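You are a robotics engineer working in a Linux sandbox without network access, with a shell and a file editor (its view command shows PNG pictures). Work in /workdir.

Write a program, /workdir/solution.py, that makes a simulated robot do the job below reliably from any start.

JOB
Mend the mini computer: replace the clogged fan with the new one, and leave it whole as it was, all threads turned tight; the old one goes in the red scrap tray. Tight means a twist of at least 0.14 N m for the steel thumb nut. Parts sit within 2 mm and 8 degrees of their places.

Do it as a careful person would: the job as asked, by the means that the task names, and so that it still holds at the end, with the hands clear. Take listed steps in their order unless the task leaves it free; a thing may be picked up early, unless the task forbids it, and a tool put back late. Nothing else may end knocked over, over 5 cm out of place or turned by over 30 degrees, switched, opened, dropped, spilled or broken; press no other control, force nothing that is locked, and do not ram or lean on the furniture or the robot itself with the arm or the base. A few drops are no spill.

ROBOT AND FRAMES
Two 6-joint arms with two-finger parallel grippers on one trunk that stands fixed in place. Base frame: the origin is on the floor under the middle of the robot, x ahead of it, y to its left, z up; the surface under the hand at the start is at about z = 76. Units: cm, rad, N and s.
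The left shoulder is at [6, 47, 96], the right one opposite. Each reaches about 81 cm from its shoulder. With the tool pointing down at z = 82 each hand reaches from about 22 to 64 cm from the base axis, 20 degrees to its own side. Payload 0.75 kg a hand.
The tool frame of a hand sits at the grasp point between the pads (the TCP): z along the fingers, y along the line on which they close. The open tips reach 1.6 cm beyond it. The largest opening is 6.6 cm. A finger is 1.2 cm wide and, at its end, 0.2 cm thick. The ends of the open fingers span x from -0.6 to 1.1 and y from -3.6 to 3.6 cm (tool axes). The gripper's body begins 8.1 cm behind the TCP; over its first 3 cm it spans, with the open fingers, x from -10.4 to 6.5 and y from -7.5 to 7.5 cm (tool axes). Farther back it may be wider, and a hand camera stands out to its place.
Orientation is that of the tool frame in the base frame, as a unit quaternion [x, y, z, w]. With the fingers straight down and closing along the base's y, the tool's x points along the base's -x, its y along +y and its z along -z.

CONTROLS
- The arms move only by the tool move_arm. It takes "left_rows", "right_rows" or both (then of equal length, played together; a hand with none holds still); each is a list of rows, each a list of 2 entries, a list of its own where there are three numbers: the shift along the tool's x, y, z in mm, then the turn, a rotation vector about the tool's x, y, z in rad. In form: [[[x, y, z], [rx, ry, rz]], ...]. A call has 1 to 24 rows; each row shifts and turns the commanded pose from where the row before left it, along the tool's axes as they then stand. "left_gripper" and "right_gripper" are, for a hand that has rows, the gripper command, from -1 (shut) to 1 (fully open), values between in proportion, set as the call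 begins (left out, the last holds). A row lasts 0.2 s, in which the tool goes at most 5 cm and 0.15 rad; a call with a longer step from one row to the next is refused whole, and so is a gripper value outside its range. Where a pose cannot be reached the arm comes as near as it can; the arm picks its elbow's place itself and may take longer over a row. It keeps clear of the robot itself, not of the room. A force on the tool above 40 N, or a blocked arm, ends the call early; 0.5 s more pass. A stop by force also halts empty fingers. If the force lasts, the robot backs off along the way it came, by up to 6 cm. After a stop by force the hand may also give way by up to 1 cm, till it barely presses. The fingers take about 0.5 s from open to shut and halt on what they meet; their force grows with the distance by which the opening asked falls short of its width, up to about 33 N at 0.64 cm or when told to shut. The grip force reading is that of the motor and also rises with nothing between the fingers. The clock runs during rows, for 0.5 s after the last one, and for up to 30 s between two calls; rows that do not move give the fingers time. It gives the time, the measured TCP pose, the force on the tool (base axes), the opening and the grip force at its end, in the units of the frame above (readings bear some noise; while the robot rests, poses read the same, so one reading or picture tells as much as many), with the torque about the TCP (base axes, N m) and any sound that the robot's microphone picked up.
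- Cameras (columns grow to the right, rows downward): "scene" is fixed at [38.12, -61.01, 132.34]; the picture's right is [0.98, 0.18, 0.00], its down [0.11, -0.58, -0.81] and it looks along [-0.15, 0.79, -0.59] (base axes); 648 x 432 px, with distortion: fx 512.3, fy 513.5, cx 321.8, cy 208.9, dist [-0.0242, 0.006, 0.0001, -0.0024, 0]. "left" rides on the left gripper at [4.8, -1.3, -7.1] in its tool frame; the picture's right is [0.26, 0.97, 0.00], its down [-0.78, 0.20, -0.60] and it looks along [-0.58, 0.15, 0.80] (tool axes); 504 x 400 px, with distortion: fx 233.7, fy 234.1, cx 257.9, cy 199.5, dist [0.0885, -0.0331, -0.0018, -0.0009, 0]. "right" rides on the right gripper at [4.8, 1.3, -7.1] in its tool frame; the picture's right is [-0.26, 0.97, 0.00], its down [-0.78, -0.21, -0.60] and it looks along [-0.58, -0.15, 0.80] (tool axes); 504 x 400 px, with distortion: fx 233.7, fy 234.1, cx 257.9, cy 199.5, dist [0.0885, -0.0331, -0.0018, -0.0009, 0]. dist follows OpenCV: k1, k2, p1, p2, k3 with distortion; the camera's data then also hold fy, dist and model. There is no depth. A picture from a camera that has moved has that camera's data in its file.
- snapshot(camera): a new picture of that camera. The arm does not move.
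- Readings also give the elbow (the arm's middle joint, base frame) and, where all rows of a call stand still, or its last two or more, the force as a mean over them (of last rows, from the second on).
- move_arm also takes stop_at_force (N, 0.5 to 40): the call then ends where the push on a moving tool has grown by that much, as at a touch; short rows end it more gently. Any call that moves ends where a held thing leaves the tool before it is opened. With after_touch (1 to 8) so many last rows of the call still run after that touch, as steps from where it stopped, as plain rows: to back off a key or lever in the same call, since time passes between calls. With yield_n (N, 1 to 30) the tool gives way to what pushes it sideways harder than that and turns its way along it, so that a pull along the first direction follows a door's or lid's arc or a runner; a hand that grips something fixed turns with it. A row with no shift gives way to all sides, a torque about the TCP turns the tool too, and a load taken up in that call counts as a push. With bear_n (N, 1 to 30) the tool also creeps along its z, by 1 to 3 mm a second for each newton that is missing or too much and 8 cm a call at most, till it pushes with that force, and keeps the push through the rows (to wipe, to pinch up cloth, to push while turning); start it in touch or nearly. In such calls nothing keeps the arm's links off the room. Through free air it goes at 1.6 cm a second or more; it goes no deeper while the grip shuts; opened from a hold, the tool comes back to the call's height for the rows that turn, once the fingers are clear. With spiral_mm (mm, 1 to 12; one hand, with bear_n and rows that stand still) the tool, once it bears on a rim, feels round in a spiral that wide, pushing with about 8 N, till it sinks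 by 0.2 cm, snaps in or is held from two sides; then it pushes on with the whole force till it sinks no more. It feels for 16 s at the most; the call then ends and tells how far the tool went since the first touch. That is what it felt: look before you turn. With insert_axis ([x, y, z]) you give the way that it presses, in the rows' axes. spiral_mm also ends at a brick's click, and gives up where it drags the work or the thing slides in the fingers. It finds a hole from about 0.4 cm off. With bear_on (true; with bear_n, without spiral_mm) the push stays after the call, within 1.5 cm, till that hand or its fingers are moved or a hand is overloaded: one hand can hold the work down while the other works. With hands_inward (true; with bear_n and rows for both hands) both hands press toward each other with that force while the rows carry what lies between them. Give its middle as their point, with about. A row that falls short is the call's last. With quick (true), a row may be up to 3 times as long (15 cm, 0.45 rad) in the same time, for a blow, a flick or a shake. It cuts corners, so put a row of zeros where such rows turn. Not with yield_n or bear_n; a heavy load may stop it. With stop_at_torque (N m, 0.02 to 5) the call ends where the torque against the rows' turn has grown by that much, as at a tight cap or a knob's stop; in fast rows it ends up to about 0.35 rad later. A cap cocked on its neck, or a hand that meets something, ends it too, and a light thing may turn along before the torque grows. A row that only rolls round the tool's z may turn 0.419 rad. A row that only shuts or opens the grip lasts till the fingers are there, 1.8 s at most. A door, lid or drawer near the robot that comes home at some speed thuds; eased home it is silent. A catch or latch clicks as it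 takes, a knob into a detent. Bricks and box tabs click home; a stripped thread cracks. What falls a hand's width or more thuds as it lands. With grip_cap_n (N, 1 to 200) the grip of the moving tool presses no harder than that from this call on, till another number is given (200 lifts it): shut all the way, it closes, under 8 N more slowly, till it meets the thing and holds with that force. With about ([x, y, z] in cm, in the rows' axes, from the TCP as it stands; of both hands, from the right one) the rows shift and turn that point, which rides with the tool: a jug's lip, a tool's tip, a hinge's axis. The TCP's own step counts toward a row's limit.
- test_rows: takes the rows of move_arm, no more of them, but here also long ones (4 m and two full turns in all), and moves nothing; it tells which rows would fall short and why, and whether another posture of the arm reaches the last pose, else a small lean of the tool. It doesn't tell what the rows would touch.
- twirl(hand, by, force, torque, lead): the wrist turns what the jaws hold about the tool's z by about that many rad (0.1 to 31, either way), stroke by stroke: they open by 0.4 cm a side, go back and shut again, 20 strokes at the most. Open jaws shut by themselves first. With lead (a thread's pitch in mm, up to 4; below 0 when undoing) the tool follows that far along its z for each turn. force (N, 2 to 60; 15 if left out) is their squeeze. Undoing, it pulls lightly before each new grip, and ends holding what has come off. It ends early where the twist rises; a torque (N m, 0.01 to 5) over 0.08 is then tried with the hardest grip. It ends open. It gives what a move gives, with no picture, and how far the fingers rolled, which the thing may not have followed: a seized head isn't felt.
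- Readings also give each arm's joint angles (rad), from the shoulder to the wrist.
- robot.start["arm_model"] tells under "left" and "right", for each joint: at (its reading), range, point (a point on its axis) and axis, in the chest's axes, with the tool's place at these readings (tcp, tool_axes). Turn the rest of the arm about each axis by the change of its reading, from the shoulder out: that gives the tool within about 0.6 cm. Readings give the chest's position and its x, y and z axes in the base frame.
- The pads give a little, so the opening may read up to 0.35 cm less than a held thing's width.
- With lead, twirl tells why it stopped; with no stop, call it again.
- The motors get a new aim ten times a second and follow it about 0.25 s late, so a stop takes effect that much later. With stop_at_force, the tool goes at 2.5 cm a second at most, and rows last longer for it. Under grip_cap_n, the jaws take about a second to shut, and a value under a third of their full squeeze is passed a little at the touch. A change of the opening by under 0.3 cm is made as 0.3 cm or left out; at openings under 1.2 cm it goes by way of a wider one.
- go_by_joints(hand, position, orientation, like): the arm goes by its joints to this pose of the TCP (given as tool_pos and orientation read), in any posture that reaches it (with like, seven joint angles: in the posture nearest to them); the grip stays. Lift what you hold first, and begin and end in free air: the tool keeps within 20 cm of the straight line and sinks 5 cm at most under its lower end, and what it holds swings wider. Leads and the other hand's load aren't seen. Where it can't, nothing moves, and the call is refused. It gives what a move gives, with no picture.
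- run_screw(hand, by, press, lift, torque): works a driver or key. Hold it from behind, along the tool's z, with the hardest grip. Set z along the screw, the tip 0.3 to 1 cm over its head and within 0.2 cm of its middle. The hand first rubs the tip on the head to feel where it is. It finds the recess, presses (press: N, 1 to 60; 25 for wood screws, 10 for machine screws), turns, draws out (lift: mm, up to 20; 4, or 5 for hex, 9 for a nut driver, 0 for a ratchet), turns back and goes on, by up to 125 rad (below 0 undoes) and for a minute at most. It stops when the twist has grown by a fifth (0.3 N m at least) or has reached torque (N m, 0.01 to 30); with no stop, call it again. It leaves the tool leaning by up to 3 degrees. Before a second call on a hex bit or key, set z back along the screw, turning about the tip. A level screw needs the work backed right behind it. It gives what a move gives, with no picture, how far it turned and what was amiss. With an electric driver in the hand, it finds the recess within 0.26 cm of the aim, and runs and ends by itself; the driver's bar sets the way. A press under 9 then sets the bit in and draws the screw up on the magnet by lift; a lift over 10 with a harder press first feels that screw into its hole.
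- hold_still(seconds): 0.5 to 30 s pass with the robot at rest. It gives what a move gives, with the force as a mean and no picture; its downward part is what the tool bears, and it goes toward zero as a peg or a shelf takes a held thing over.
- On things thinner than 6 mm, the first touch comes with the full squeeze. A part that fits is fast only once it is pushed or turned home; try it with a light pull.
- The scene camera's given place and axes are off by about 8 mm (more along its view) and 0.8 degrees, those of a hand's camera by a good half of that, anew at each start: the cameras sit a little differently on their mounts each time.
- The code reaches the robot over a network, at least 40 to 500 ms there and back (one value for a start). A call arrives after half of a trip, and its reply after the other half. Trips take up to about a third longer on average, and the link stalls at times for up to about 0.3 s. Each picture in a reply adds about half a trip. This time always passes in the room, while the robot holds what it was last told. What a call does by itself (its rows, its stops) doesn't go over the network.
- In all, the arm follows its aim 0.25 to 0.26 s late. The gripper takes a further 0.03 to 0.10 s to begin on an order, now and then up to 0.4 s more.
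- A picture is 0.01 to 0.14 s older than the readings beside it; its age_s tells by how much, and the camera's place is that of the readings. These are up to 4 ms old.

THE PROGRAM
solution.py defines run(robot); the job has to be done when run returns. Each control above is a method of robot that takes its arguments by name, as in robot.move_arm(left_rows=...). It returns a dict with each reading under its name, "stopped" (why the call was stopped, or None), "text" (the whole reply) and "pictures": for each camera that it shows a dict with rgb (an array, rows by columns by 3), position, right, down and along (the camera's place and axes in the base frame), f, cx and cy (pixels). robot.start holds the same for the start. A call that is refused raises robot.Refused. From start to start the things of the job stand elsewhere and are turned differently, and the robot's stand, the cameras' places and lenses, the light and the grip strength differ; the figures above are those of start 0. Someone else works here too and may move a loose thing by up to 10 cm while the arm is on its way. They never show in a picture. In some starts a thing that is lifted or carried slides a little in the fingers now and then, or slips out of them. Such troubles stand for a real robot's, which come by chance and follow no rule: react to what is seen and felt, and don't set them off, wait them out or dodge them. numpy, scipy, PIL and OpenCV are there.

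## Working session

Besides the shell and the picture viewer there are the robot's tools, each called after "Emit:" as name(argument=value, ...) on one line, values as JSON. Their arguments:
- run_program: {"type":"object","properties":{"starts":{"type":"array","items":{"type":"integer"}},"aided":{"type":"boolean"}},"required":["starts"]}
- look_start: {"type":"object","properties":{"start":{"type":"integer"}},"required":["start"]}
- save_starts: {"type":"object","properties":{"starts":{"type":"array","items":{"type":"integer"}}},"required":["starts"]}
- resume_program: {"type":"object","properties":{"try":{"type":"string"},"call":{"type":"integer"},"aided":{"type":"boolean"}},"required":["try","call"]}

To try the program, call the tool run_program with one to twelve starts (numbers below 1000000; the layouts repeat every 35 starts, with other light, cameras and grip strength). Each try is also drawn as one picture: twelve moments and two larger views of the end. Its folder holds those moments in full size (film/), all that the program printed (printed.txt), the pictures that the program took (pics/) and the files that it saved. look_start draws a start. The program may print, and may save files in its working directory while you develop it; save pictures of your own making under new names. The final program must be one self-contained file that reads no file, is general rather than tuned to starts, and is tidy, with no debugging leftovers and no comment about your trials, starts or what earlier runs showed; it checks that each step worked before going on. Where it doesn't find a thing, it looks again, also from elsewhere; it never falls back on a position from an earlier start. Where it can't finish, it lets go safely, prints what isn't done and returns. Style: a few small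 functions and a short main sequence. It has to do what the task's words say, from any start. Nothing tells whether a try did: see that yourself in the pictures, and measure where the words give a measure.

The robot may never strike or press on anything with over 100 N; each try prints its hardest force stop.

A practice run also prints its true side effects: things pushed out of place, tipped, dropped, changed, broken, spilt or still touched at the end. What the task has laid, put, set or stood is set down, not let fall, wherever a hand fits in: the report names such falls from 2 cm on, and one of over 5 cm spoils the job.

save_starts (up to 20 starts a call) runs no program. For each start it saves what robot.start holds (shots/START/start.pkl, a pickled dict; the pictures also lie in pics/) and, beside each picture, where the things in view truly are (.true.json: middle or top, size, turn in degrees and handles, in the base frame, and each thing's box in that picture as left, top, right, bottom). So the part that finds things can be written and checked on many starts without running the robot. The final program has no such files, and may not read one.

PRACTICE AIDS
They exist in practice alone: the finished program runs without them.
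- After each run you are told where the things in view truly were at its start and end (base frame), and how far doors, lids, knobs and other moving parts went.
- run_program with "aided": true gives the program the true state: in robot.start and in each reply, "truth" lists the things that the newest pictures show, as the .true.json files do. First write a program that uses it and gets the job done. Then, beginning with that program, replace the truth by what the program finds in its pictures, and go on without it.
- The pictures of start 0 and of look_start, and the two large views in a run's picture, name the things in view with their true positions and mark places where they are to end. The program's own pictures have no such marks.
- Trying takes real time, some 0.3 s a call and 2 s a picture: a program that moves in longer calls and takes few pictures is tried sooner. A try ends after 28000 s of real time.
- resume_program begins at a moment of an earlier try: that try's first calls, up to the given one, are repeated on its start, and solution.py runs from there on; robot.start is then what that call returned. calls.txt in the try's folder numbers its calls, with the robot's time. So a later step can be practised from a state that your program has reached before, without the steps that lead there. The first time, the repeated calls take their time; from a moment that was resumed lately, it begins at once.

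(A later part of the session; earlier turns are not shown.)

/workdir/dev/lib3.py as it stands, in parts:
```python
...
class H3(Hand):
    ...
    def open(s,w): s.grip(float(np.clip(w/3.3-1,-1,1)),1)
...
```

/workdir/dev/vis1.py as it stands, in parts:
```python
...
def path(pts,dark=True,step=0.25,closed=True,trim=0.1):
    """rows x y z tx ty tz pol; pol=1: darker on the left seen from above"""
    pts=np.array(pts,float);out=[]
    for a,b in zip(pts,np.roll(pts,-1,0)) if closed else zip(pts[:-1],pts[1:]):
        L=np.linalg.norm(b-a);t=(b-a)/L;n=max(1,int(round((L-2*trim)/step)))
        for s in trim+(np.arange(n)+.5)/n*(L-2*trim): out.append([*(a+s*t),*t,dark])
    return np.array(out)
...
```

Emit:
run_program(starts=[709,710,711,712,713,714,715,716,717,718,719,720])

```text
start 709: the program ran to its end; ended at 1411 s after 789 calls; force stops 0; side effects: none; picture: runs/083_start709/film.png
truly, at the start (base frame, cm): mini computer case middle [43.4, 16.3, 78.1], turned -22.0 degrees; vented lid middle [43.4, 16.3, 78.9], turned -22.0 degrees; new fan middle [35.3, -0.2, 76.5], turned 135.0 degrees; steel thumb nut middle [38.9, 18.1, 80.0], turned -22.0 degrees; steel thumb nut middle [47.8, 14.5, 80.0], turned -22.0 degrees; clogged fan middle [43.4, 16.3, 77.9], turned -22.0 degrees; red scrap tray top [37.7, -10.2, 76.4], turned -86.0 degrees; red scrap tray middle [37.7, -10.2, 77.1], turned -86.0 degrees; empty white reel middle [48.5, -4.5, 77.2], turned -70.0 degrees; kitchen scale tare button middle [57.4, 2.5, 77.9], slid to -0.0 (shut 0.0, open 0.2); mug middle [58.0, -12.0, 80.7], turned -120.0 degrees; soldering iron middle [61.1, 39.5, 79.9], turned -90.0 degrees; soldering iron rest middle [61.0, 41.0, 78.3],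 turned -90.0 degrees; green practice board middle [54.5, 51.5, 77.4], turned -90.0 degrees; steel board holder middle [54.5, 51.5, 76.7], turned -90.0 degrees; lid middle [72.0, -13.0, 97.0], turned -70.0 degrees
truly, at the end (base frame, cm): mini computer case middle [42.9, 16.2, 78.1], turned -22.0 degrees; vented lid middle [42.9, 16.3, 78.9], turned -21.0 degrees; new fan middle [42.9, 16.2, 77.9], turned 68.0 degrees; steel thumb nut middle [38.4, 18.0, 80.0], turned 12.0 degrees; steel thumb nut middle [47.3, 14.5, 80.0], turned -24.0 degrees; clogged fan middle [37.8, -10.3, 76.9], turned 49.0 degrees; red scrap tray top [37.7, -10.2, 76.4], turned -86.0 degrees; red scrap tray middle [37.7, -10.2, 77.1], turned -86.0 degrees; empty white reel middle [48.5, -4.5, 77.2], turned -70.0 degrees; mug middle [58.0, -12.0, 80.7], turned -120.0 degrees
truly, parts that move: kitchen scale tare button slides from 0 (shut) to 2 (open) mm: -0 at the start, -0 to -0 on the way, -0 at the end; top desk drawer slides from 0 (shut) to 360 (open) mm: 0 at the start, 0 to 0 on the way, 0 at the end; soldering switch slides from 0 (shut) to 12 (open) mm: 0 at the start, 0 to 0 on the way, 0 at the end; middle desk drawer slides from 0 (shut) to 360 (open) mm: 0 at the start, 0 to 0 on the way, 0 at the end

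start 710: the program ran to its end; ended at 1356 s after 835 calls; force stops 0; side effects: none; picture: runs/083_start710/film.png
truly, at the start (base frame, cm): mini computer case middle [35.5, 6.9, 78.1], turned -57.0 degrees; vented lid middle [35.5, 6.9, 78.9], turned -57.0 degrees; new fan middle [39.0, -11.1, 76.5], turned 87.0 degrees; steel thumb nut middle [32.9, 10.9, 80.0], turned -57.0 degrees; steel thumb nut middle [38.1, 2.8, 80.0], turned -57.0 degrees; clogged fan middle [35.5, 6.9, 77.9], turned -57.0 degrees; red scrap tray top [52.0, 6.1, 76.4], turned -76.0 degrees; empty white reel middle [53.5, -9.5, 77.2], turned -70.0 degrees; red scrap tray middle [52.0, 6.1, 77.1], turned -76.0 degrees
truly, at the end (base frame, cm): mini computer case middle [38.1, 9.4, 78.1], turned -49.0 degrees; vented lid middle [38.1, 9.5, 78.9], turned -49.0 degrees; new fan middle [38.1, 9.4, 77.9], turned -139.0 degrees; steel thumb nut middle [34.9, 13.1, 80.0], turned -35.0 degrees; steel thumb nut middle [41.2, 5.8, 80.0], turned -52.0 degrees; clogged fan middle [51.9, 6.1, 76.9], turned -152.0 degrees; red scrap tray top [51.9, 6.1, 76.4], turned -76.0 degrees; empty white reel middle [53.5, -9.5, 77.2], turned -70.0 degrees; green practice board middle [59.5, 46.5, 77.4], turned -90.0 degrees; steel board holder middle [59.5, 46.5, 76.7], turned -90.0 degrees; red scrap tray middle [51.9, 6.1, 77.1], turned -76.0 degrees; soldering iron middle [66.1, 34.5, 79.9], turned -90.0 degrees; mug middle [63.0, -17.0, 80.7], turned -120.0 degrees
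truly, parts that move: top desk drawer slides from 0 (shut) to 360 (open) mm: 0 at the start, 0 to 0 on the way, 0 at the end; kitchen scale tare button slides from 0 (shut) to 2 (open) mm: -0 at the start, -0 to -0 on the way, -0 at the end; middle desk drawer slides from 0 (shut) to 360 (open) mm: 0 at the start, 0 to 0 on the way, 0 at the end; soldering switch slides from 0 (shut) to 12 (open) mm: 0 at the start, 0 to 0 on the way, 0 at the end
put on lid: the lid is out of sight
put on lid: the lid is not where it was

start 711: the program ran to its end; ended at 1485 s after 789 calls; force stops 0; side effects: none; picture: runs/083_start711/film.png
truly, at the start (base frame, cm): mini computer case middle [40.9, 7.0, 78.1], turned -105.0 degrees; vented lid middle [40.9, 7.0, 78.9], turned -105.0 degrees; new fan middle [30.5, 7.4, 76.5], turned 158.0 degrees; steel thumb nut middle [42.1, 11.7, 80.0], turned -105.0 degrees; steel thumb nut middle [39.7, 2.4, 80.0], turned -105.0 degrees; red scrap tray top [38.2, -12.2, 76.4], turned -83.0 degrees; red scrap tray middle [38.2, -12.2, 77.1], turned -83.0 degrees; empty white reel middle [48.5, -4.5, 77.2], turned -70.0 degrees; mug middle [58.0, -12.0, 80.7], turned -120.0 degrees; kitchen scale tare button middle [57.4, 2.5, 77.9], slid to -0.0 (shut 0.0, open 0.2); lid middle [72.0, -13.0, 97.0], turned -70.0 degrees; soldering iron middle [61.1, 39.4, 79.9], turned -90.0 degrees; water bottle middle [72.0, -13.0, 86.6], turned -70.0 degrees; soldering iron rest middle [61.0, 41.0, 78.3], turned -90.0 degrees; kitchen scale middle [66.0, 8.0, 76.9], turned -90.0 degrees
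truly, at the end (base frame, cm): mini computer case middle [38.0, 8.4, 78.1], turned -103.0 degrees; vented lid middle [38.0, 8.4, 78.9], turned -104.0 degrees; new fan middle [38.0, 8.4, 77.9], turned -13.0 degrees; steel thumb nut middle [39.1, 13.1, 80.0], turned -105.0 degrees; steel thumb nut middle [36.9, 3.7, 80.0], turned -120.0 degrees; clogged fan middle [38.2, -12.5, 76.9], turned -158.0 degrees; red scrap tray top [38.2, -12.2, 76.4], turned -83.0 degrees; red scrap tray middle [38.2, -12.2, 77.1], turned -83.0 degrees; empty white reel middle [48.5, -4.5, 77.2], turned -70.0 degrees; mug middle [58.0, -12.0, 80.7], turned -120.0 degrees
truly, parts that move: kitchen scale tare button slides from 0 (shut) to 2 (open) mm: -0 at the start, -0 to -0 on the way, -0 at the end; top desk drawer slides from 0 (shut) to 360 (open) mm: 0 at the start, 0 to 0 on the way, 0 at the end; soldering switch slides from 0 (shut) to 12 (open) mm: 0 at the start, 0 to 0 on the way, 0 at the end; middle desk drawer slides from 0 (shut) to 360 (open) mm: 0 at the start, 0 to 0 on the way, 0 at the end

start 712: the program ran to its end; ended at 1290 s after 842 calls; force stops 0; side effects: none; picture: runs/083_start712/film.png
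truly, at the start (base frame, cm): mini computer case middle [51.3, 16.6, 78.1], turned -119.0 degrees; vented lid middle [51.3, 16.6, 78.9], turned -119.0 degrees; new fan middle [39.0, 3.9, 76.5], turned -173.0 degrees; steel thumb nut middle [53.7, 20.8, 80.0], turned -119.0 degrees; steel thumb nut middle [49.0, 12.4, 80.0], turned -119.0 degrees; clogged fan middle [51.3, 16.6, 77.9], turned -119.0 degrees; red scrap tray top [42.0, -5.2, 76.4], turned 99.0 degrees; red scrap tray middle [42.0, -5.2, 77.1], turned 99.0 degrees; soldering iron middle [66.1, 44.4, 79.9], turned -90.0 degrees; empty white reel middle [53.5, 0.5, 77.2], turned -70.0 degrees; kitchen scale tare button middle [62.4, 7.5, 77.9], slid to -0.0 (shut 0.0, open 0.2); soldering iron rest middle [66.0, 46.0, 78.3], turned -90.0 degrees; kitchen scale middle [71.0, 13.0, 76.9], turned -90.0 degrees; mug middle [63.0, -7.0, 80.7], turned -120.0 degrees; soldering iron lead middle [77.3, 31.6, 76.6]
truly, at the end (base frame, cm): mini computer case middle [51.6, 16.4, 78.1], turned -118.0 degrees; vented lid middle [51.7, 16.5, 78.9], turned -118.0 degrees; new fan middle [51.6, 16.4, 77.9], turned -28.0 degrees; steel thumb nut middle [53.8, 20.7, 80.0], turned -84.0 degrees; steel thumb nut middle [49.4, 12.2, 80.0], turned 14.0 degrees; clogged fan middle [41.7, -5.0, 76.9], turned 175.0 degrees; red scrap tray top [41.6, -5.1, 76.4], turned 100.0 degrees; red scrap tray middle [41.6, -5.1, 77.1], turned 100.0 degrees; soldering iron middle [66.1, 44.4, 79.9], turned -90.0 degrees
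truly, parts that move: kitchen scale tare button slides from 0 (shut) to 2 (open) mm: -0 at the start, -0 to -0 on the way, -0 at the end; top desk drawer slides from 0 (shut) to 360 (open) mm: 0 at the start, 0 to 0 on the way, 0 at the end; middle desk drawer slides from 0 (shut) to 360 (open) mm: 0 at the start, 0 to 0 on the way, 0 at the end
scrap old fan: the hands could not both get at the case where it stood

start 713: the program ran to its end; ended at 1284 s after 815 calls; force stops 0; side effects: none; picture: runs/083_start713/film.png
truly, at the start (base frame, cm): mini computer case middle [40.0, 13.0, 78.1], turned -133.0 degrees; vented lid middle [40.0, 13.0, 78.9], turned -133.0 degrees; new fan middle [34.6, 0.7, 76.5], turned -165.0 degrees; steel thumb nut middle [43.3, 16.5, 80.0], turned -133.0 degrees; steel thumb nut middle [36.7, 9.5, 80.0], turned -133.0 degrees; clogged fan middle [40.0, 13.0, 77.9], turned -133.0 degrees; red scrap tray top [37.1, -18.7, 76.4], turned -85.0 degrees; red scrap tray middle [37.1, -18.7, 77.1], turned -85.0 degrees; empty white reel middle [53.5, -9.5, 77.2], turned -70.0 degrees; kitchen scale tare button middle [62.4, -2.5, 77.9], slid to -0.0 (shut 0.0, open 0.2); mug middle [63.0, -17.0, 80.7], turned -120.0 degrees; kitchen scale middle [71.0, 3.0, 76.9], turned -90.0 degrees; soldering iron middle [66.1, 34.5, 79.9], turned -90.0 degrees; lid middle [77.0, -18.0, 97.0], turned -70.0 degrees
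truly, at the end (base frame, cm): mini computer case middle [38.6, 14.3, 78.1], turned -130.0 degrees; vented lid middle [38.6, 14.3, 78.9], turned -130.0 degrees; new fan middle [38.6, 14.3, 77.9], turned -40.0 degrees; steel thumb nut middle [41.7, 17.9, 80.0], turned -148.0 degrees; steel thumb nut middle [35.5, 10.6, 80.0], turned -152.0 degrees; clogged fan middle [37.0, -18.9, 76.9], turned 65.0 degrees; red scrap tray top [36.9, -19.1, 76.4], turned -85.0 degrees; red scrap tray middle [36.9, -19.1, 77.1], turned -85.0 degrees; empty white reel middle [53.5, -9.5, 77.2], turned -70.0 degrees; soldering iron middle [66.1, 34.5, 79.9], turned -90.0 degrees
truly, parts that move: kitchen scale tare button slides from 0 (shut) to 2 (open) mm: -0 at the start, -0 to -0 on the way, -0 at the end; top desk drawer slides from 0 (shut) to 360 (open) mm: 0 at the start, 0 to 0 on the way, 0 at the end; middle desk drawer slides from 0 (shut) to 360 (open) mm: 0 at the start, 0 to 0 on the way, 0 at the end

start 714: the program ran to its end; ended at 1333 s after 853 calls; force stops 0; side effects: none; picture: runs/083_start714/film.png
truly, at the start (base frame, cm): mini computer case middle [43.2, -1.2, 78.1], turned -80.0 degrees; vented lid middle [43.2, -1.2, 78.9], turned -80.0 degrees; new fan middle [38.2, 12.3, 76.5], turned 32.0 degrees; steel thumb nut middle [42.4, 3.5, 80.0], turned -80.0 degrees; steel thumb nut middle [44.1, -6.0, 80.0], turned -80.0 degrees; clogged fan middle [43.2, -1.2, 77.9], turned -80.0 degrees; red scrap tray top [35.0, -15.5, 76.4], turned 169.0 degrees; red scrap tray middle [35.0, -15.5, 77.1], turned 169.0 degrees; empty white reel middle [48.5, -14.5, 77.2], turned -70.0 degrees; mug middle [58.0, -22.0, 80.7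], turned -120.0 degrees; soldering iron middle [61.1, 29.4, 79.9], turned -90.0 degrees; soldering iron rest middle [61.0, 31.0, 78.3], turned -90.0 degrees; lid middle [72.0, -23.0, 97.0], turned -70.0 degrees; green practice board middle [54.5, 41.5, 77.4], turned -90.0 degrees; steel board holder middle [54.5, 41.5, 76.7], turned -90.0 degrees; water bottle middle [72.0, -23.0, 86.6], turned -70.0 degrees
truly, at the end (base frame, cm): mini computer case middle [43.4, -0.4, 78.1], turned -78.0 degrees; vented lid middle [43.5, -0.4, 78.9], turned -78.0 degrees; new fan middle [43.4, -0.4, 77.9], turned 102.0 degrees; steel thumb nut middle [42.4, 4.3, 80.0], turned -27.0 degrees; steel thumb nut middle [44.4, -5.1, 80.0], turned -85.0 degrees; clogged fan middle [35.3, -15.3, 76.9], turned 93.0 degrees; red scrap tray top [35.0, -15.5, 76.4], turned 169.0 degrees; red scrap tray middle [35.0, -15.5, 77.1], turned 169.0 degrees; empty white reel middle [48.5, -14.5, 77.2], turned -70.0 degrees; steel board holder middle [54.5, 41.5, 76.7], turned -90.0 degrees; mug middle [58.0, -22.0, 80.7], turned -120.0 degrees
truly, parts that move: kitchen scale tare button slides from 0 (shut) to 2 (open) mm: -0 at the start, -0 to -0 on the way, -0 at the end; middle desk drawer slides from 0 (shut) to 360 (open) mm: 0 at the start, 0 to 0 on the way, 0 at the end

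start 715: the program ran to its end; ended at 1389 s after 840 calls; force stops 0; side effects: none; picture: runs/083_start715/film.png
truly, at the start (base frame, cm): mini computer case middle [35.2, 5.2, 78.1], turned -151.0 degrees; vented lid middle [35.2, 5.2, 78.9], turned -151.0 degrees; new fan middle [48.5, -1.9, 76.5], turned -12.0 degrees; steel thumb nut middle [39.4, 7.5, 80.0], turned -151.0 degrees; steel thumb nut middle [31.0, 2.9, 80.0], turned -151.0 degrees; clogged fan middle [35.2, 5.2, 77.9], turned -151.0 degrees; red scrap tray top [36.0, -14.5, 76.4], turned 91.0 degrees; red scrap tray middle [36.0, -14.5, 77.1], turned 91.0 degrees; empty white reel middle [48.5, -14.5, 77.2], turned -70.0 degrees; mug middle [58.0, -22.0, 80.7], turned -120.0 degrees; kitchen scale tare button middle [57.4, -7.5, 77.9], slid to -0.0 (shut 0.0, open 0.2); water bottle middle [72.0, -23.0, 86.6], turned -70.0 degrees; kitchen scale middle [66.0, -2.0, 76.9], turned -90.0 degrees; top desk drawer middle [43.5, -6.9, 61.8], slid to 0.0 (shut 0.0, open 36.0)
truly, at the end (base frame, cm): mini computer case middle [34.5, 8.8, 78.1], turned -150.0 degrees; vented lid middle [34.5, 8.9, 78.9], turned -150.0 degrees; steel thumb nut middle [38.7, 11.2, 80.0], turned -164.0 degrees; steel thumb nut middle [30.3, 6.4, 80.0], turned -72.0 degrees; clogged fan middle [36.3, -14.4, 76.9], turned -88.0 degrees; red scrap tray top [36.3, -14.5, 76.4], turned 91.0 degrees; red scrap tray middle [36.3, -14.5, 77.1], turned 91.0 degrees; empty white reel middle [48.5, -14.5, 77.2], turned -70.0 degrees; mug middle [58.0, -22.0, 80.7], turned -120.0 degrees; kitchen scale tare button middle [57.4, -7.5, 77.9], slid to -0.0 (shut 0.0, open 0.2)
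truly, parts that move: kitchen scale tare button slides from 0 (shut) to 2 (open) mm: -0 at the start, -0 to -0 on the way, -0 at the end; top desk drawer slides from 0 (shut) to 360 (open) mm: 0 at the start, 0 to 0 on the way, 0 at the end; spray head slides from 0 (shut) to 5 (open) mm: -0 at the start, -0 to -0 on the way, -0 at the end; middle desk drawer slides from 0 (shut) to 360 (open) mm: 0 at the start, 0 to 0 on the way, 0 at the end; soldering switch slides from 0 (shut) to 12 (open) mm: 0 at the start, 0 to 0 on the way, 0 at the end

start 716: the program ran to its end; ended at 1150 s after 775 calls; force stops 0; side effects: none; picture: runs/083_start716/film.png
truly, at the start (base frame, cm): mini computer case middle [42.5, 8.8, 78.1], turned -50.0 degrees; vented lid middle [42.5, 8.8, 78.9], turned -50.0 degrees; new fan middle [31.6, -2.9, 76.5], turned 167.0 degrees; steel thumb nut middle [39.4, 12.5, 80.0], turned -50.0 degrees; steel thumb nut middle [45.6, 5.1, 80.0], turned -50.0 degrees; clogged fan middle [42.5, 8.8, 77.9], turned -50.0 degrees; red scrap tray top [34.7, -18.7, 76.4], turned -74.0 degrees; red scrap tray middle [34.7, -18.7, 77.1], turned -74.0 degrees; empty white reel middle [48.5, -14.5, 77.2], turned -70.0 degrees; kitchen scale tare button middle [57.4, -7.5, 77.9], slid to -0.0 (shut 0.0, open 0.2); mug middle [58.0, -22.0, 80.7], turned -120.0 degrees; top desk drawer middle [43.5, -6.9, 61.8], slid to 0.0 (shut 0.0, open 36.0); kitchen scale middle [66.0, -2.0, 76.9], turned -90.0 degrees; water bottle middle [72.0, -23.0, 86.6], turned -70.0 degrees
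truly, at the end (base frame, cm): mini computer case middle [41.9, 10.6, 78.1], turned -32.0 degrees; vented lid middle [42.0, 10.6, 78.9], turned -32.0 degrees; new fan middle [41.9, 10.6, 77.9], turned 148.0 degrees; steel thumb nut middle [37.9, 13.2, 80.0], turned -40.0 degrees; steel thumb nut middle [46.0, 8.1, 80.0], turned 8.0 degrees; clogged fan middle [34.7, -18.8, 76.9], turned 61.0 degrees; red scrap tray top [34.7, -18.7, 76.4], turned -74.0 degrees; red scrap tray middle [34.7, -18.7, 77.1], turned -74.0 degrees; empty white reel middle [48.5, -14.5, 77.2], turned -70.0 degrees; green practice board middle [54.5, 41.5, 77.4], turned -90.0 degrees; steel board holder middle [54.5, 41.5, 76.7], turned -90.0 degrees; mug middle [58.0, -22.0, 80.7], turned -120.0 degrees; soldering iron middle [61.1, 29.4, 79.9], turned -90.0 degrees; soldering iron rest middle [61.0, 31.0, 78.3], turned -90.0 degrees; kitchen scale tare button middle [57.4, -7.5, 77.9], slid to -0.0 (shut 0.0, open 0.2)
truly, parts that move: kitchen scale tare button slides from 0 (shut) to 2 (open) mm: -0 at the start, -0 to -0 on the way, -0 at the end; top desk drawer slides from 0 (shut) to 360 (open) mm: 0 at the start, 0 to 0 on the way, 0 at the end; spray head slides from 0 (shut) to 5 (open) mm: -0 at the start, -0 to -0 on the way, -0 at the end; soldering switch slides from 0 (shut) to 12 (open) mm: 0 at the start, 0 to 0 on the way, 0 at the end; middle desk drawer slides from 0 (shut) to 360 (open) mm: 0 at the start, 0 to 0 on the way, 0 at the end

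start 717: the program ran to its end; ended at 1239 s after 780 calls; force stops 0; side effects: none; picture: runs/083_start717/film.png
truly, at the start (base frame, cm): mini computer case middle [45.6, 13.9, 78.1], turned -73.0 degrees; vented lid middle [45.6, 13.9, 78.9], turned -73.0 degrees; new fan middle [36.3, 16.7, 76.5], turned 145.0 degrees; steel thumb nut middle [44.2, 18.5, 80.0], turned -73.0 degrees; steel thumb nut middle [46.9, 9.3, 80.0], turned -73.0 degrees; clogged fan middle [45.6, 13.9, 77.9], turned -73.0 degrees; red scrap tray top [35.7, -3.7, 76.4], turned -41.0 degrees; red scrap tray middle [35.7, -3.7, 77.1], turned -41.0 degrees; soldering iron middle [61.1, 39.4, 79.9], turned -90.0 degrees; green practice board middle [54.5, 51.5, 77.4], turned -90.0 degrees; steel board holder middle [54.5, 51.5, 76.7], turned -90.0 degrees; soldering iron rest middle [61.0, 41.0, 78.3], turned -90.0 degrees; empty white reel middle [48.5, -4.5, 77.2], turned -70.0 degrees; white battery charger middle [67.0, 56.5, 77.7], turned -88.0 degrees; mug middle [58.0, -12.0, 80.7], turned -120.0 degrees; spray head middle [79.5, 45.5, 88.3], slid to -0.0 (shut 0.0, open 0.5)
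truly, at the end (base frame, cm): mini computer case middle [45.1, 14.0, 78.1], turned -72.0 degrees; vented lid middle [45.2, 14.0, 78.9], turned -72.0 degrees; new fan middle [45.1, 14.0, 77.9], turned -72.0 degrees; steel thumb nut middle [43.7, 18.6, 80.0], turned 52.0 degrees; steel thumb nut middle [46.6, 9.5, 80.0], turned -93.0 degrees; clogged fan middle [36.0, -3.8, 76.9], turned 4.0 degrees; red scrap tray top [35.8, -3.8, 76.4], turned -41.0 degrees; red scrap tray middle [35.8, -3.8, 77.1], turned -41.0 degrees; empty white reel middle [48.5, -4.5, 77.2], turned -70.0 degrees; mug middle [58.0, -12.0, 80.7], turned -120.0 degrees
truly, parts that move: spray head slides from 0 (shut) to 5 (open) mm: -0 at the start, -0 to -0 on the way, -0 at the end; kitchen scale tare button slides from 0 (shut) to 2 (open) mm: -0 at the start, -0 to -0 on the way, -0 at the end; top desk drawer slides from 0 (shut) to 360 (open) mm: 0 at the start, 0 to 0 on the way, 0 at the end; middle desk drawer slides from 0 (shut) to 360 (open) mm: 0 at the start, 0 to 0 on the way, 0 at the end

start 718: the program ran to its end; ended at 1167 s after 713 calls; force stops 0; side effects: none; picture: runs/083_start718/film.png
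truly, at the start (base frame, cm): mini computer case middle [44.4, 10.7, 78.1], turned -96.0 degrees; vented lid middle [44.4, 10.7, 78.9], turned -96.0 degrees; new fan middle [35.2, 12.0, 76.5], turned -145.0 degrees; steel thumb nut middle [44.9, 15.5, 80.0], turned -96.0 degrees; steel thumb nut middle [43.9, 6.0, 80.0], turned -96.0 degrees; red scrap tray top [38.1, -6.5, 76.4], turned 166.0 degrees; red scrap tray middle [38.1, -6.5, 77.1], turned 166.0 degrees; soldering iron middle [66.1, 39.4, 79.9], turned -90.0 degrees; soldering iron rest middle [66.0, 41.0, 78.3], turned -90.0 degrees; empty white reel middle [53.5, -4.5, 77.2], turned -70.0 degrees; green practice board middle [59.5, 51.5, 77.4], turned -90.0 degrees; steel board holder middle [59.5, 51.5, 76.7], turned -90.0 degrees; kitchen scale tare button middle [62.4, 2.5, 77.9], slid to -0.0 (shut 0.0, open 0.2); mug middle [63.0, -12.0, 80.7], turned -120.0 degrees
truly, at the end (base frame, cm): mini computer case middle [42.7, 10.9, 78.1], turned -95.0 degrees; vented lid middle [42.7, 10.9, 78.9], turned -95.0 degrees; new fan middle [42.7, 10.9, 77.9], turned -5.0 degrees; steel thumb nut middle [43.1, 15.7, 80.0], turned 98.0 degrees; steel thumb nut middle [42.3, 6.1, 80.0], turned -111.0 degrees; clogged fan middle [38.1, -6.5, 76.9], turned -104.0 degrees; red scrap tray top [38.1, -6.4, 76.4], turned 166.0 degrees; red scrap tray middle [38.1, -6.4, 77.1], turned 166.0 degrees; empty white reel middle [53.5, -4.5, 77.2], turned -70.0 degrees
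truly, parts that move: kitchen scale tare button slides from 0 (shut) to 2 (open) mm: -0 at the start, -0 to -0 on the way, -0 at the end; top desk drawer slides from 0 (shut) to 360 (open) mm: 0 at the start, 0 to 0 on the way, 0 at the end; middle desk drawer slides from 0 (shut) to 360 (open) mm: 0 at the start, 0 to 0 on the way, 0 at the end

start 719: the program ran to its end; ended at 1216 s after 763 calls; force stops 0; side effects: none; picture: runs/083_start719/film.png
truly, at the start (base frame, cm): mini computer case middle [40.1, 11.5, 78.1], turned -144.0 degrees; vented lid middle [40.1, 11.5, 78.9], turned -144.0 degrees; new fan middle [33.3, -6.8, 76.5], turned 161.0 degrees; steel thumb nut middle [44.0, 14.3, 80.0], turned -144.0 degrees; steel thumb nut middle [36.2, 8.7, 80.0], turned -144.0 degrees; clogged fan middle [40.1, 11.5, 77.9], turned -144.0 degrees; red scrap tray top [37.6, -18.3, 76.4], turned -4.0 degrees; red scrap tray middle [37.6, -18.3, 77.1], turned -4.0 degrees; empty white reel middle [48.5, -14.5, 77.2], turned -70.0 degrees; kitchen scale tare button middle [57.4, -7.5, 77.9], slid to -0.0 (shut 0.0, open 0.2); mug middle [58.0, -22.0, 80.7], turned -120.0 degrees; soldering iron middle [61.1, 29.4, 79.9], turned -90.0 degrees; green practice board middle [54.5, 41.5, 77.4], turned -90.0 degrees; soldering iron rest middle [61.0, 31.0, 78.3], turned -90.0 degrees; steel board holder middle [54.5, 41.5, 76.7], turned -90.0 degrees; kitchen scale middle [66.0, -2.0, 76.9], turned -90.0 degrees
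truly, at the end (base frame, cm): mini computer case middle [39.8, 11.8, 78.1], turned -144.0 degrees; vented lid middle [39.8, 11.8, 78.9], turned -144.0 degrees; new fan middle [39.8, 11.8, 77.9], turned -144.0 degrees; steel thumb nut middle [43.7, 14.6, 80.0], turned -117.0 degrees; steel thumb nut middle [35.9, 9.0, 80.0], turned -143.0 degrees; clogged fan middle [37.9, -18.2, 76.9], turned 176.0 degrees; red scrap tray top [37.7, -18.3, 76.4], turned -4.0 degrees; red scrap tray middle [37.7, -18.3, 77.1], turned -4.0 degrees; empty white reel middle [48.5, -14.5, 77.2], turned -70.0 degrees; green practice board middle [54.5, 41.5, 77.4], turned -90.0 degrees; steel board holder middle [54.5, 41.5, 76.7], turned -90.0 degrees; mug middle [58.0, -22.0, 80.7], turned -120.0 degrees; soldering iron middle [61.1, 29.4, 79.9], turned -90.0 degrees; soldering iron rest middle [61.0, 31.0, 78.3], turned -90.0 degrees
truly, parts that move: kitchen scale tare button slides from 0 (shut) to 2 (open) mm: -0 at the start, -0 to -0 on the way, -0 at the end; top desk drawer slides from 0 (shut) to 360 (open) mm: 0 at the start, 0 to 0 on the way, 0 at the end; middle desk drawer slides from 0 (shut) to 360 (open) mm: 0 at the start, 0 to 0 on the way, 0 at the end

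start 720: the program ran to its end; ended at 1348 s after 765 calls; force stops 0; side effects: none; picture: runs/083_start720/film.png
truly, at the start (base frame, cm): mini computer case middle [46.3, 12.1, 78.1], turned -72.0 degrees; vented lid middle [46.3, 12.1, 78.9], turned -72.0 degrees; new fan middle [31.7, 1.3, 76.5], turned 99.0 degrees; steel thumb nut middle [44.8, 16.7, 80.0], turned -72.0 degrees; steel thumb nut middle [47.8, 7.6, 80.0], turned -72.0 degrees; clogged fan middle [46.3, 12.1, 77.9], turned -72.0 degrees; red scrap tray top [34.6, -12.7, 76.4], turned -75.0 degrees; red scrap tray middle [34.6, -12.7, 77.1], turned -75.0 degrees; soldering iron middle [61.1, 39.4, 79.9], turned -90.0 degrees; empty white reel middle [48.5, -4.5, 77.2], turned -70.0 degrees; soldering iron rest middle [61.0, 41.0, 78.3], turned -90.0 degrees; green practice board middle [54.5, 51.5, 77.4], turned -90.0 degrees; steel board holder middle [54.5, 51.5, 76.7], turned -90.0 degrees; mug middle [58.0, -12.0, 80.7], turned -120.0 degrees; kitchen scale tare button middle [57.4, 2.5, 77.9], slid to -0.0 (shut 0.0, open 0.2); soldering iron lead middle [72.3, 26.6, 76.6]
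truly, at the end (base frame, cm): mini computer case middle [46.5, 14.7, 78.1], turned -72.0 degrees; vented lid middle [46.5, 14.6, 78.9], turned -72.0 degrees; new fan middle [46.5, 14.7, 77.9], turned -72.0 degrees; steel thumb nut middle [45.0, 19.2, 80.0], turned -148.0 degrees; steel thumb nut middle [48.0, 10.1, 80.0], turned -170.0 degrees; clogged fan middle [35.0, -13.0, 76.9], turned 15.0 degrees; red scrap tray top [34.6, -12.7, 76.4], turned -75.0 degrees; red scrap tray middle [34.6, -12.7, 77.1], turned -75.0 degrees; steel board holder middle [54.5, 51.5, 76.7], turned -90.0 degrees; soldering iron rest middle [61.0, 41.0, 78.3], turned -90.0 degrees; empty white reel middle [48.5, -4.5, 77.2], turned -70.0 degrees; mug middle [58.0, -12.0, 80.7], turned -120.0 degrees
truly, parts that move: kitchen scale tare button slides from 0 (shut) to 2 (open) mm: -0 at the start, -0 to -0 on the way, -0 at the end; top desk drawer slides from 0 (shut) to 360 (open) mm: 0 at the start, 0 to 0 on the way, 0 at the end; soldering switch slides from 0 (shut) to 12 (open) mm: 0 at the start, 0 to 0 on the way, 0 at the end; middle desk drawer slides from 0 (shut) to 360 (open) mm: 0 at the start, 0 to 0 on the way, 0 at the end
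scrap old fan: a pose is out of reach
```

View /workdir/runs/083_start715/film.png

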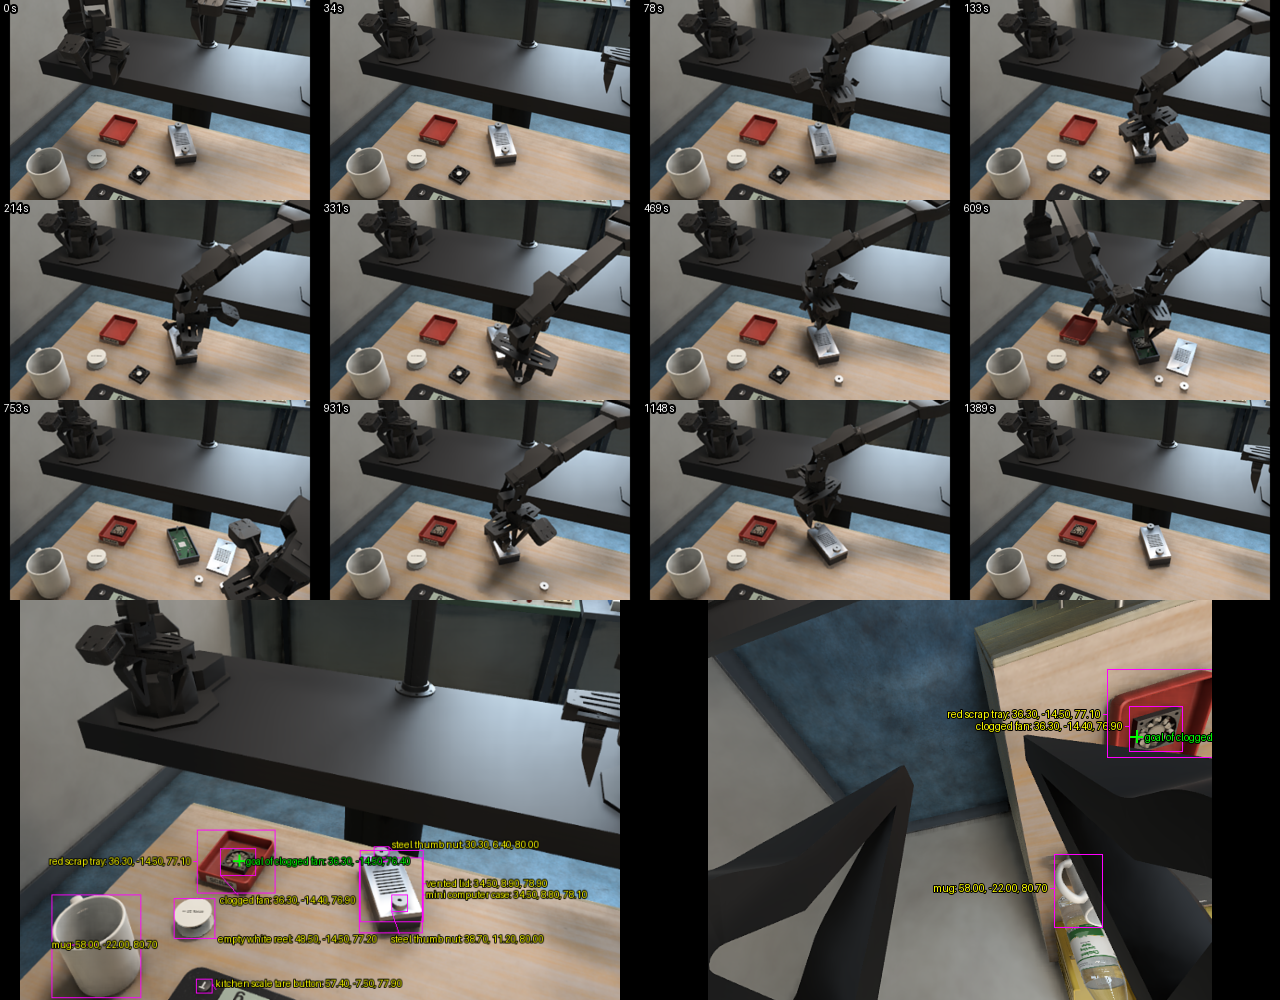

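View /workdir/runs/083_start710/film.png

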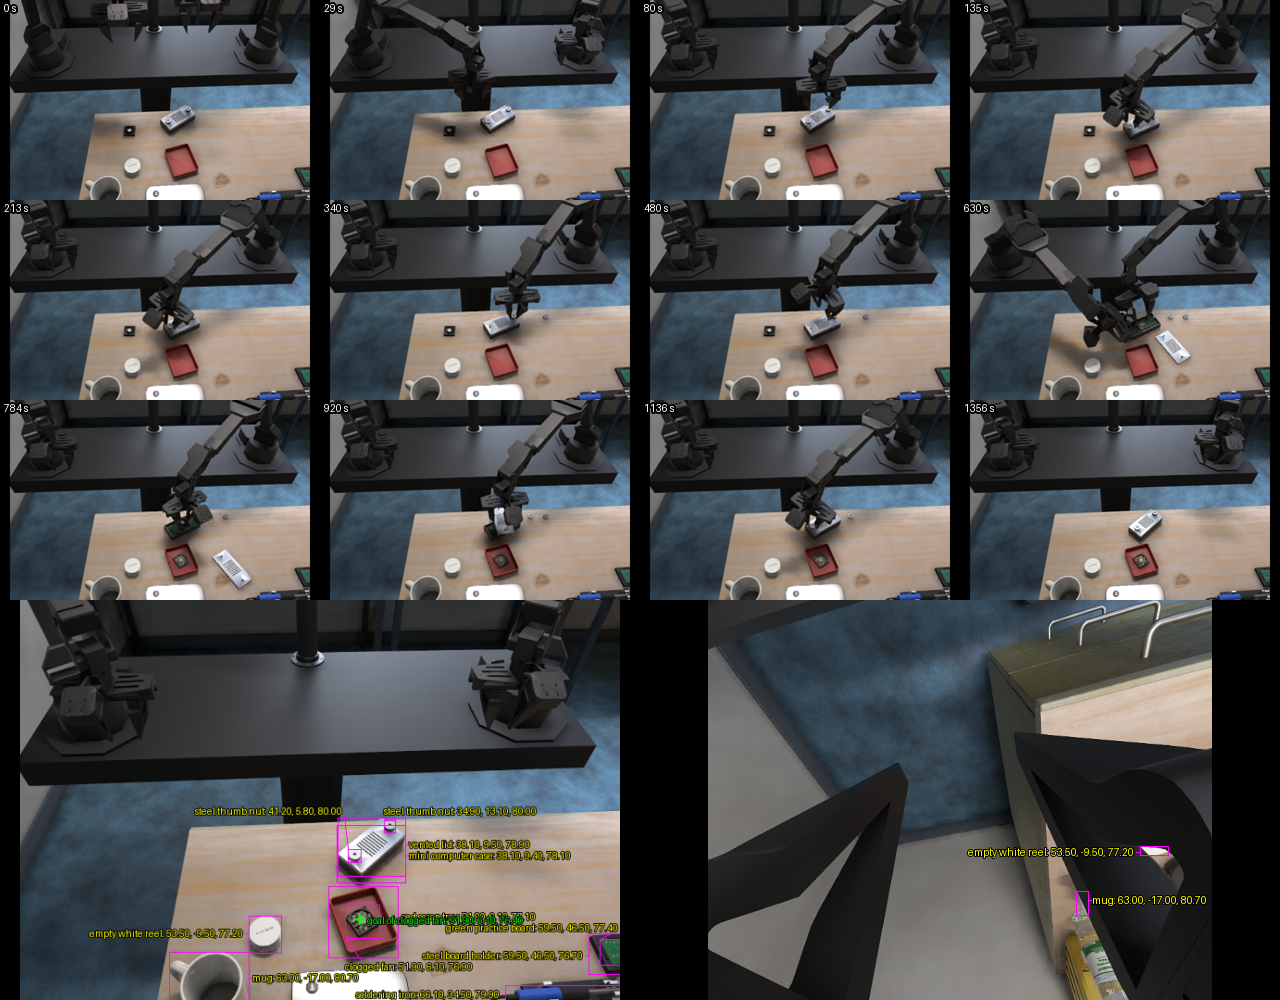

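```bash
cd /workdir/runs; for s in 709 710 711 712 713 714 715 716 717 718 719 720; do echo "== $s: $(cat 083_start$s/printed.txt | tr '\n' '|')"; done; ls 083_start715 083_start715/film; ls 083_start715/pics | wc -l; ls 083_start715/pics | tail -8; head -5 083_start715/calls.txt; grep -il "thud" 083_start*/calls.txt; cat ../dev/mont.py | head -30
```

```text
== 709: 
== 710: put on lid: the lid is out of sight|put on lid: the lid is not where it was|
== 711: 
== 712: scrap old fan: the hands could not both get at the case where it stood|
== 713: 
== 714: 
== 715: 
== 716: 
== 717: 
== 718: 
== 719: 
== 720: scrap old fan: a pose is out of reach|
083_start715:
calls.txt
film
film.png
pics
printed.txt
solution.py

083_start715/film:
00_0s.png
01_34s.png
02_78s.png
03_133s.png
04_214s.png
05_331s.png
06_469s.png
07_609s.png
08_753s.png
09_931s.png
10_1148s.png
11_1389s.png
424
895_left.json
895_left.png
896_left.json
896_left.png
899_left.json
899_left.png
900_left.json
900_left.png
1 3.5 s move_arm
2 6.6 s move_arm
3 6.8 s snapshot
4 7.1 s snapshot
5 12.8 s move_arm
import pickle,numpy as np,cv2,sys
def load(s): return pickle.load(open(f'shots/{s}/start.pkl','rb'))
for k in range(3):
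    ims=[]
    for s in range(12*k,12*k+12):
        if s<35:
            im=load(s)['pictures']['scene']['rgb'][...,::-1].copy()
        else: im=np.zeros((432,648,3),np.uint8)
        cv2.putText(im,str(s),(5,25),0,0.9,(0,255,255),2)
        ims.append(im)
    M=np.vstack([np.hstack(ims[3*i:3*i+3]) for i in range(4)])
    cv2.imwrite(f'dev/scene{k}.png',M)
```

```bash
cd /workdir/runs; cat > /tmp/m.py <<'E'
import cv2,glob,os,sys,numpy as np,re
run,t0,t1,out=sys.argv[1],float(sys.argv[2]),float(sys.argv[3]),sys.argv[4]
calls=[l.split() for l in open(run+'/calls.txt')]
snaps=[(int(c[0]),float(c[1])) for c in calls if len(c)>3 and c[3]=='snapshot']
pics=sorted(glob.glob(run+'/pics/*.png'))
pics=[p for p in pics if not os.path.basename(p).startswith('000')]
print(len(snaps),len(pics))
sel=[(p,s) for p,s in zip(pics,snaps) if t0<=s[1]<=t1]
step=max(1,int(np.ceil(len(sel)/20)))
sel=sel[::step]
ims=[]
for p,s in sel:
    im=cv2.resize(cv2.imread(p),(378,300));cv2.putText(im,'%s %.0fs'%(os.path.basename(p)[:-4],s[1]),(4,18),0,.55,(0,255,255),2);ims.append(im)
while len(ims)%5: ims.append(np.zeros_like(ims[0]))
cv2.imwrite(out,np.vstack([np.hstack(ims[i:i+5]) for i in range(0,len(ims),5)]))
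E
python /tmp/m.py 083_start715 750 900 /tmp/a715.png; python /tmp/m.py 083_start710 630 900 /tmp/a710.png; sed -n 1321,1350p ../solution.py
```

```text
209 209
214 214
def snap_in(hand, pose):
    """Press the held thing home, harder and harder. Tells whether it was heard to snap."""
    hand.heard = ""
    with contextlib.suppress(Trouble):
        hand.go(pose, .25, touching=True)
        for force in (12, 18, *range(22, 44, 3)):
            if hand.push < 26 and "snap" not in hand.heard:
                hand.press(force)
    hand.press(0)
    return "snap" in hand.heard


def fit_new_fan(bench):
    hand, case, fan = bench.worker, bench.case, bench.new_fan
    take_upright(bench, fan)
    seats = [frame([0, 0, SEAT], [0, 0, quarter * PI / 2]) for quarter in range(4)]
    seat = min((seat for seat in seats if abs((seat @ inv(hand.in_hand))[0, 1]) > .7),
               key=lambda seat: abs(hand.roll_for(case.pose @ seat @ inv(hand.in_hand)) + hand.spin * hand.angles[5]))
    bench.approach(hand, case, seat @ inv(hand.in_hand), 3.3)
    for offset in search_pattern(.15, 5):
        hand.check_load()
        pose = frame(offset) @ seat @ inv(hand.in_hand)
        bench.align(hand, case, raised(pose, 1.4), .15)
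        bench.align(hand, case, raised(pose, .7), .1)
        if snap_in(hand, case.pose @ pose):
            case.edges = WALLS
            return bench.release(hand, 4.5)
    raise Trouble("the new fan does not snap in")
```

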